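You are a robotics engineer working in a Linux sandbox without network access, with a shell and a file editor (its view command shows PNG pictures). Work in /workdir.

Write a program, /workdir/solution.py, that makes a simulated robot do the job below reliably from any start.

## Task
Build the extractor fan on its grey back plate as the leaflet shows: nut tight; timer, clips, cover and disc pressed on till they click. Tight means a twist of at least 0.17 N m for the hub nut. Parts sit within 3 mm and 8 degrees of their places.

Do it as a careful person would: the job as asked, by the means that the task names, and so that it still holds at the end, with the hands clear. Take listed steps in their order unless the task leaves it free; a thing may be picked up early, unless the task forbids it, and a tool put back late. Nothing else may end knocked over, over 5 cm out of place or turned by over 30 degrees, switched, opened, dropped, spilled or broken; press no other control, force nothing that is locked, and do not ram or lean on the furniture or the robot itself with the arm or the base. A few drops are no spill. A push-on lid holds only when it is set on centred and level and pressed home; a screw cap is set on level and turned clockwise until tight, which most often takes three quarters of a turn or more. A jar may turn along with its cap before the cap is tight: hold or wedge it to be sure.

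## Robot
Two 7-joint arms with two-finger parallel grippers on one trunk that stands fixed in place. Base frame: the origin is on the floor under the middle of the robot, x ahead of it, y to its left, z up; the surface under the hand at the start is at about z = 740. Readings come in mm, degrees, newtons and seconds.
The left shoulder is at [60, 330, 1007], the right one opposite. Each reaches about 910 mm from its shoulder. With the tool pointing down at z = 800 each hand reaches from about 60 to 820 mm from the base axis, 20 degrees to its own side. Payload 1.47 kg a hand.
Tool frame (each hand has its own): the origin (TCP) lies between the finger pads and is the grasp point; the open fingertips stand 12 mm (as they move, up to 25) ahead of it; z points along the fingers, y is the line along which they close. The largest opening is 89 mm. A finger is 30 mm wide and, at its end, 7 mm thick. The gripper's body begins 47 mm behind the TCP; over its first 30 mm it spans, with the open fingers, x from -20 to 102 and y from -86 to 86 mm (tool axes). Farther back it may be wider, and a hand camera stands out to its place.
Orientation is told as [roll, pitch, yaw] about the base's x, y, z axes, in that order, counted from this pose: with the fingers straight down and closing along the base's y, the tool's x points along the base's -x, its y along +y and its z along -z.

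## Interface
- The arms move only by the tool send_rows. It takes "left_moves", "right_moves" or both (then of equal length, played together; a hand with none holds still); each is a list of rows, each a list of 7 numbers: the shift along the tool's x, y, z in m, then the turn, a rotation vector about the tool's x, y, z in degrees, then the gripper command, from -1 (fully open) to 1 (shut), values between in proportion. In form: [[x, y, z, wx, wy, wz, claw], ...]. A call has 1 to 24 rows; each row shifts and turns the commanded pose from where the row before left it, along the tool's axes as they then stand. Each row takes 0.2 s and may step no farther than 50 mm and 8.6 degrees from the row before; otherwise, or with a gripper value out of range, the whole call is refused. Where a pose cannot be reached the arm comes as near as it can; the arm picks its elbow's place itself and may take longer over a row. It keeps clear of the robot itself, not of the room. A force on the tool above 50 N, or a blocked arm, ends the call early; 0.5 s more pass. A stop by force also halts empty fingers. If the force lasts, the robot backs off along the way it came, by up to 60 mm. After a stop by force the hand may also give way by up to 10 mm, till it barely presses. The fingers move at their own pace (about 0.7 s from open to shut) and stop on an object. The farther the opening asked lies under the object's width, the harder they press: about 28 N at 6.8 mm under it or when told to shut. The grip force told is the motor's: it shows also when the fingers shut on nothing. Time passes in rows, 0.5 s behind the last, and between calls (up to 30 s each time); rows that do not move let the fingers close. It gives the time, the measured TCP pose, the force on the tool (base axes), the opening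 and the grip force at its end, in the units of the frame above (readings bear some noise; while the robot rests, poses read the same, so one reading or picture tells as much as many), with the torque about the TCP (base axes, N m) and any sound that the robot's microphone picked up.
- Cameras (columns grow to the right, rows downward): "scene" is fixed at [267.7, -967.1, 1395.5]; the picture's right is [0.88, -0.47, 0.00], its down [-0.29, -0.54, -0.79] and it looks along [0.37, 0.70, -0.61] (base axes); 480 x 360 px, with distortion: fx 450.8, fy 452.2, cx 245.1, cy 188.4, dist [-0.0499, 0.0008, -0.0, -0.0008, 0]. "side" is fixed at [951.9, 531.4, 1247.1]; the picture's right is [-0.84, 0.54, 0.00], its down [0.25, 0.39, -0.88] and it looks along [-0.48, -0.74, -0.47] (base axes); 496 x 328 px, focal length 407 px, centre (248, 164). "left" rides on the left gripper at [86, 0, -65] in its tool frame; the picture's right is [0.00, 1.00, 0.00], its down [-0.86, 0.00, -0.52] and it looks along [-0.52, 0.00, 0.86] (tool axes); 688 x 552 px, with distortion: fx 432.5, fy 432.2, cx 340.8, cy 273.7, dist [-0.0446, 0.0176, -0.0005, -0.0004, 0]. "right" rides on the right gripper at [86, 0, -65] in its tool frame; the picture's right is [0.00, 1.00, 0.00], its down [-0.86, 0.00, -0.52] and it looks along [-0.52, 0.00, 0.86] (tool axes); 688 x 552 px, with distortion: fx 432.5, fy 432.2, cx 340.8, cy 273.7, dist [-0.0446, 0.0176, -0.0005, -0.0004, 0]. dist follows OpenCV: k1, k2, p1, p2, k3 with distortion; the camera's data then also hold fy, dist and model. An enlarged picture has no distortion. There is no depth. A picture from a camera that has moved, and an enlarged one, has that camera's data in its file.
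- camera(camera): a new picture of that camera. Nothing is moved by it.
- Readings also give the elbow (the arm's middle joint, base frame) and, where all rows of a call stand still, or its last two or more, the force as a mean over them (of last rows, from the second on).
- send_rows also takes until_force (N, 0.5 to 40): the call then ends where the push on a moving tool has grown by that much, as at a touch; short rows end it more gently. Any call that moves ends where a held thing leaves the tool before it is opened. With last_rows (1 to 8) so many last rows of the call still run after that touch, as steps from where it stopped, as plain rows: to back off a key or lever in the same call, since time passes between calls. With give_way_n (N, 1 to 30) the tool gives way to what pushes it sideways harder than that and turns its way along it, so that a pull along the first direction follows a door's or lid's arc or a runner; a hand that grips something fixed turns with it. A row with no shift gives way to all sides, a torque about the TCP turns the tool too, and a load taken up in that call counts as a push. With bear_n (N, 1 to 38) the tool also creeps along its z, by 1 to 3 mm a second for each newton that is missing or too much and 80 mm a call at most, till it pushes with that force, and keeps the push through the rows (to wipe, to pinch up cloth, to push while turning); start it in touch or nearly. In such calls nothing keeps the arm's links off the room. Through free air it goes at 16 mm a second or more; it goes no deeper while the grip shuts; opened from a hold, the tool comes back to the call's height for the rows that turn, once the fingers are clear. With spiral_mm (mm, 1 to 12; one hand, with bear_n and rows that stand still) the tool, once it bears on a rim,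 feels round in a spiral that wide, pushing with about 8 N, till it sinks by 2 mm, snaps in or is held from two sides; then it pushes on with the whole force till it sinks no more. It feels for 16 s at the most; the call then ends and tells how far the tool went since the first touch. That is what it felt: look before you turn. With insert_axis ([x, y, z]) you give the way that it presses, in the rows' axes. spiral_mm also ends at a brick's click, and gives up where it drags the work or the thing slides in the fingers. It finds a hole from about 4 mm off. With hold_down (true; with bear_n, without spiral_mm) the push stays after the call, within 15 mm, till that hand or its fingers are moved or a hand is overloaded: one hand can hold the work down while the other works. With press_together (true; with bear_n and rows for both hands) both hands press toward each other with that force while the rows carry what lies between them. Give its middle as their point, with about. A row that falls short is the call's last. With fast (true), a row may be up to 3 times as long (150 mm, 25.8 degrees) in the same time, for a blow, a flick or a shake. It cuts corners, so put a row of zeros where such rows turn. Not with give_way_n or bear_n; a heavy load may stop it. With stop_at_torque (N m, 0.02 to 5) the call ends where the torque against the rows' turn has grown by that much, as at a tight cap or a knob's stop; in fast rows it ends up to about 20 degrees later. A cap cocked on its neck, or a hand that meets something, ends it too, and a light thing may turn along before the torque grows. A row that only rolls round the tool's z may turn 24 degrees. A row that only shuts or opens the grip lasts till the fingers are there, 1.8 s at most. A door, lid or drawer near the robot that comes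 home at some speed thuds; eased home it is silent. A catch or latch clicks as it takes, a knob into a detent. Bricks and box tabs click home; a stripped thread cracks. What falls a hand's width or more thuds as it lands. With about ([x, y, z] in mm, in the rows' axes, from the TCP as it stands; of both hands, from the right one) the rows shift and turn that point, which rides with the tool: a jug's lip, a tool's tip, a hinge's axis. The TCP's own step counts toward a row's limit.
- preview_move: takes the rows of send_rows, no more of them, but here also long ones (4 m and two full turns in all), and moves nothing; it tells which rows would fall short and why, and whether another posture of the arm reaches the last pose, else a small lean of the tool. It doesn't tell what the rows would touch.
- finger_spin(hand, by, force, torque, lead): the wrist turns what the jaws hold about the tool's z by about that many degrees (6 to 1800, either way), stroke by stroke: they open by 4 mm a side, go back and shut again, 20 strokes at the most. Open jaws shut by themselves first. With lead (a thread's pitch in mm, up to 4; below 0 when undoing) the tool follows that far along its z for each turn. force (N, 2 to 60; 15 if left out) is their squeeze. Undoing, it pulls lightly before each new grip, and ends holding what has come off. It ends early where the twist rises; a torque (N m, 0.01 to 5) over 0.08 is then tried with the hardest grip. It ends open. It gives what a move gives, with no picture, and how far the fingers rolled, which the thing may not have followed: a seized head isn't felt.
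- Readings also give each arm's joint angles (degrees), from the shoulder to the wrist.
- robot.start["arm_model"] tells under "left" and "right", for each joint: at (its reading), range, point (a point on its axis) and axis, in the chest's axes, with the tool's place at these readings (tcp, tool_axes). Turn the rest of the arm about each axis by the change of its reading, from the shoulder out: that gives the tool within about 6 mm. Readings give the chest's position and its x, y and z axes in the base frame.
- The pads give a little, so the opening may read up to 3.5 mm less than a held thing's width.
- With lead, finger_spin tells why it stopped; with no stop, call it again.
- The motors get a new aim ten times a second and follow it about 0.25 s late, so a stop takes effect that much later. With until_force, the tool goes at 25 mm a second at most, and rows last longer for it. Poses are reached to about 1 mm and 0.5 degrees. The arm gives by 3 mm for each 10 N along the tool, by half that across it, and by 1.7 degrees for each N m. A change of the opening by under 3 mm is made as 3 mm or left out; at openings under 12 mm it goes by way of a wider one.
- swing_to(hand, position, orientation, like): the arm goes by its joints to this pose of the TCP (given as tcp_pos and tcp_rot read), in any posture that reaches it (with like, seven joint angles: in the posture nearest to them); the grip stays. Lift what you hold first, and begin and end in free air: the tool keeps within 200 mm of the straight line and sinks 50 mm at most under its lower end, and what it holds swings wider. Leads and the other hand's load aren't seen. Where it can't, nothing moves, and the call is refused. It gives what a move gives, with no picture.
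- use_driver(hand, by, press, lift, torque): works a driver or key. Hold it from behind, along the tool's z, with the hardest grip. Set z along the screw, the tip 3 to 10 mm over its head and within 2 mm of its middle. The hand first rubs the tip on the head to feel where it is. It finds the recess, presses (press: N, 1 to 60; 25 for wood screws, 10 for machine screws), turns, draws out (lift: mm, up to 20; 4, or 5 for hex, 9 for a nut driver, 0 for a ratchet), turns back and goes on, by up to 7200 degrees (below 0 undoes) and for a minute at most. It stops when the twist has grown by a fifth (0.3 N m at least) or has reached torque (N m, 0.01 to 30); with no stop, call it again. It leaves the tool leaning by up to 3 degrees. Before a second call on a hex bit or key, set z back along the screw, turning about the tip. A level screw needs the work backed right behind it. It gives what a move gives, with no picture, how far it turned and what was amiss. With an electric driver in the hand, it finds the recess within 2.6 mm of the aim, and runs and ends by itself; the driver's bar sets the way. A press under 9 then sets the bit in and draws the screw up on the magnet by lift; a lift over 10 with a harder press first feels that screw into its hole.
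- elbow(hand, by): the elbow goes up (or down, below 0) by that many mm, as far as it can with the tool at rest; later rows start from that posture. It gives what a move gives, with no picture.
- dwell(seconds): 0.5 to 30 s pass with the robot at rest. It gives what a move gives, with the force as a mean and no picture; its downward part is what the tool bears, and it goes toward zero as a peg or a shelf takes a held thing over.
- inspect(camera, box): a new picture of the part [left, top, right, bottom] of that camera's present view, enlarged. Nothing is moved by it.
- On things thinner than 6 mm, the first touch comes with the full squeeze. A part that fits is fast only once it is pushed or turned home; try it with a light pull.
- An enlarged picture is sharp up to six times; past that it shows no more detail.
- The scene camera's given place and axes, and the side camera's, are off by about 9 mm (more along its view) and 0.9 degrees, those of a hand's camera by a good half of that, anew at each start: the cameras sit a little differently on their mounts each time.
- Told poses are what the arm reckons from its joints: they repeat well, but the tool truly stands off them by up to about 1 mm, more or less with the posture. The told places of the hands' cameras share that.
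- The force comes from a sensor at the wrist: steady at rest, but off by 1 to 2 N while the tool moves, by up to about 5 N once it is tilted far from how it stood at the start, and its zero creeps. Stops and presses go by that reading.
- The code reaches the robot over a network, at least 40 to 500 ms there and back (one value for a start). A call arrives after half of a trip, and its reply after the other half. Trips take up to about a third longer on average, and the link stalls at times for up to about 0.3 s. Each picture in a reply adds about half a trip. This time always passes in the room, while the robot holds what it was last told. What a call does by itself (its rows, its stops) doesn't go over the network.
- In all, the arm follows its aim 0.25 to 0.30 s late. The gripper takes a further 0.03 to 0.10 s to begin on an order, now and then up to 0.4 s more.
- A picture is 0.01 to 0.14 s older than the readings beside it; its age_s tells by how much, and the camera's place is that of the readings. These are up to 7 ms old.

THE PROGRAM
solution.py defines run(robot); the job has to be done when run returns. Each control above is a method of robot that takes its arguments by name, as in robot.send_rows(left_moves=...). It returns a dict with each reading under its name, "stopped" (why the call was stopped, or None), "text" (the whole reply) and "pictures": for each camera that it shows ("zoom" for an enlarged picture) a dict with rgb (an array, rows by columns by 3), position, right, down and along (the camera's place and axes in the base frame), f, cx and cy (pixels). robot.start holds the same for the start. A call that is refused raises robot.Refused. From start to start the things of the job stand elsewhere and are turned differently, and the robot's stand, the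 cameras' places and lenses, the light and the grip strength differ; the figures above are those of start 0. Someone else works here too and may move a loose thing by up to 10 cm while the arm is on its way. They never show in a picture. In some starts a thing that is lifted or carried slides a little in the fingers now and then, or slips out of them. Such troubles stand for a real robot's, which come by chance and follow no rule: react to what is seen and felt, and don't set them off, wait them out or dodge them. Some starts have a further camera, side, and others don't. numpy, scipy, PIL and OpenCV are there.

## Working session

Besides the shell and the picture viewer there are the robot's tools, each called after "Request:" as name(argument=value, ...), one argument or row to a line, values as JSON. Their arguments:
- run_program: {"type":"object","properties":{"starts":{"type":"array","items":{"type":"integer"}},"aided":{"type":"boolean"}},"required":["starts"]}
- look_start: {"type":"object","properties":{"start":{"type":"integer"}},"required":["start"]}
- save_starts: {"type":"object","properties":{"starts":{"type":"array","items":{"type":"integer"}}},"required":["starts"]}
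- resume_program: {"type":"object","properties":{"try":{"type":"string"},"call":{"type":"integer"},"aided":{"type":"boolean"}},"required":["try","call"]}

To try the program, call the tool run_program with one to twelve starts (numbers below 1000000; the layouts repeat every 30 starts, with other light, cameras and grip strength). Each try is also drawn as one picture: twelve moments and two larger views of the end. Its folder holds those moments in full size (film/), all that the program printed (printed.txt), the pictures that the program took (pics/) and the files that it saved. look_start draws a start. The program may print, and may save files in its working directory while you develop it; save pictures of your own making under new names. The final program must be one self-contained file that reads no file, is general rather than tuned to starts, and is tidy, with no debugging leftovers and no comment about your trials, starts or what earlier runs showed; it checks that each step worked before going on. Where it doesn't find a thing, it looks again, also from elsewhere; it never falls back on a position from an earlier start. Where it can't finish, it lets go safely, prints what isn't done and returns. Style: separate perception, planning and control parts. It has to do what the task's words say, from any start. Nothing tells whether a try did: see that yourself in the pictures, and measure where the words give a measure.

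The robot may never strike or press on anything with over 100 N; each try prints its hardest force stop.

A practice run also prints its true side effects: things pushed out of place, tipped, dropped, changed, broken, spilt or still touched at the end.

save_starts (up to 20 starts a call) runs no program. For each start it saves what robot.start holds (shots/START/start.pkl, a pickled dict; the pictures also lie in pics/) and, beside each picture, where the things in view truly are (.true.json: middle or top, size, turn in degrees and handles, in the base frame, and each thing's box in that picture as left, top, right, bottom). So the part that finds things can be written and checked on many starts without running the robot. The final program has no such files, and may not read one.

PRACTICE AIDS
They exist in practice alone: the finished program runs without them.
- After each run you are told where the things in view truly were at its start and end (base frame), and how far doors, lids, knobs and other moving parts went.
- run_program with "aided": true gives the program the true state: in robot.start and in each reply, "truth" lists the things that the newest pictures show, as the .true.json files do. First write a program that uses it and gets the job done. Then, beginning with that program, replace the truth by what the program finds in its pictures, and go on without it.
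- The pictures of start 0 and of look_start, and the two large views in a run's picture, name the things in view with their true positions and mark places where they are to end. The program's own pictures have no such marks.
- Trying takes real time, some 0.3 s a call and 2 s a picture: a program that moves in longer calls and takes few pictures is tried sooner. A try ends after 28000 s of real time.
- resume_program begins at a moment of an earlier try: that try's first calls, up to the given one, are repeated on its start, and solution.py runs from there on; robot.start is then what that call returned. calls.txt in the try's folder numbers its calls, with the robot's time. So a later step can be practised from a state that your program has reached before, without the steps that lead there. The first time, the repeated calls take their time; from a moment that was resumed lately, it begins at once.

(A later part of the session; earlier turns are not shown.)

Request:
resume_program(
  try="064_start227",
  call=181,
)

```text
start 227: the program ran to its end; ended at 298 s after 0 calls; force stops 0; side effects: none; picture: runs/065_start227/film.png
truly, at the start (base frame, mm): fan back plate middle [403.0, -164.0, 755.0], turned 93.0 degrees; motor mount middle [364.0, 247.0, 745.0], turned 14.0 degrees; motor mount middle [556.0, -161.0, 745.0], turned -145.0 degrees; motor mount middle [554.0, 64.0, 745.0], turned 155.0 degrees; fan motor middle [582.0, -82.0, 773.0], turned -101.0 degrees; impeller middle [536.0, 290.0, 753.0], turned 44.0 degrees; draught shutter middle [279.0, -10.0, 750.0], turned 132.0 degrees; capacitor middle [430.0, 303.0, 760.0], turned -54.0 degrees; push clip middle [277.0, -121.0, 747.0], turned -80.0 degrees; push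 clip middle [253.0, 197.0, 747.0], turned 144.0 degrees; push clip middle [550.0, -9.0, 747.0], turned 26.0 degrees; hub nut middle [320.0, 185.0, 746.0], turned -80.0 degrees; timer module middle [363.0, 12.0, 752.0], turned 20.0 degrees; grille cover middle [553.0, -430.0, 791.0], turned -7.0 degrees; trim disc middle [374.0, -425.0, 749.0], turned -70.0 degrees; leaflet middle [784.0, -82.0, 873.0], turned -88.0 degrees
truly, at the end (base frame, mm): fan back plate middle [404.0, -164.0, 755.0], turned 92.0 degrees; motor mount middle [391.0, 160.0, 745.0], turned -5.0 degrees; motor mount middle [402.0, -123.0, 749.0], turned -142.0 degrees; motor mount middle [371.0, -185.0, 749.0], turned 67.0 degrees; fan motor middle [582.0, -82.0, 773.0], turned -101.0 degrees; impeller middle [536.0, 290.0, 753.0], turned 44.0 degrees; draught shutter middle [407.0, -226.0, 754.0], turned -88.0 degrees; capacitor middle [351.0, -98.0, 764.0], turned -95.0 degrees; push clip middle [277.0, -121.0, 747.0], turned -80.0 degrees; push clip middle [253.0, 197.0, 747.0], turned 144.0 degrees; push clip middle [550.0, -9.0, 747.0], turned 26.0 degrees; hub nut middle [320.0, 185.0, 746.0], turned -80.0 degrees; timer module middle [446.0, -92.0, 756.0], turned -87.0 degrees; grille cover middle [553.0, -430.0, 791.0], turned -7.0 degrees; trim disc middle [374.0, -425.0, 749.0], turned -70.0 degrees
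time: 298.1
left_tcp_pos: [389.4, 160.6, 796.1]
left_tcp_rot: [0.0, 0.2, 153.3]
left_force: [0.0, -0.3, -0.2]
left_wrist_torque: [0.04, 0.02, 0.0]
left_finger_gap: 12.5
left_grip_force: 0.1
left_joint angles: [32.0, 0.4, -4.7, 149.4, 0.1, 30.0, 0.4]
left_elbow: [108.1, 304.9, 1300.0]
right_tcp_pos: [301.0, -440.5, 1059.2]
right_tcp_rot: [-0.3, 0.3, -179.6]
right_force: [-0.3, 0.0, -0.1]
right_wrist_torque: [0.0, -0.04, 0.0]
right_finger_gap: 23.7
right_grip_force: 0.0
right_joint angles: [6.5, -46.5, -20.5, 137.0, -14.4, 87.5, -7.8]
right_elbow: [-115.1, -369.0, 1244.0]
left joints allow a turn about the tool's z of: [170.0, -170.0]
chest position: [-0.0, 0.0, 1007.1]
chest axes: [[1.0, 0.0, 0.0001], [0.0, 1.0, 0.0], [-0.0001, 0.0, 1.0]]
stopped in row 1 (left hand): the held thing left the tool; the commanded pose is now the measured one
```

```bash
cd /workdir && cp dev/solution_final_064.py solution.py && cmp solution.py runs/064_start230/solution.py && echo restored
```

```text
restored
```

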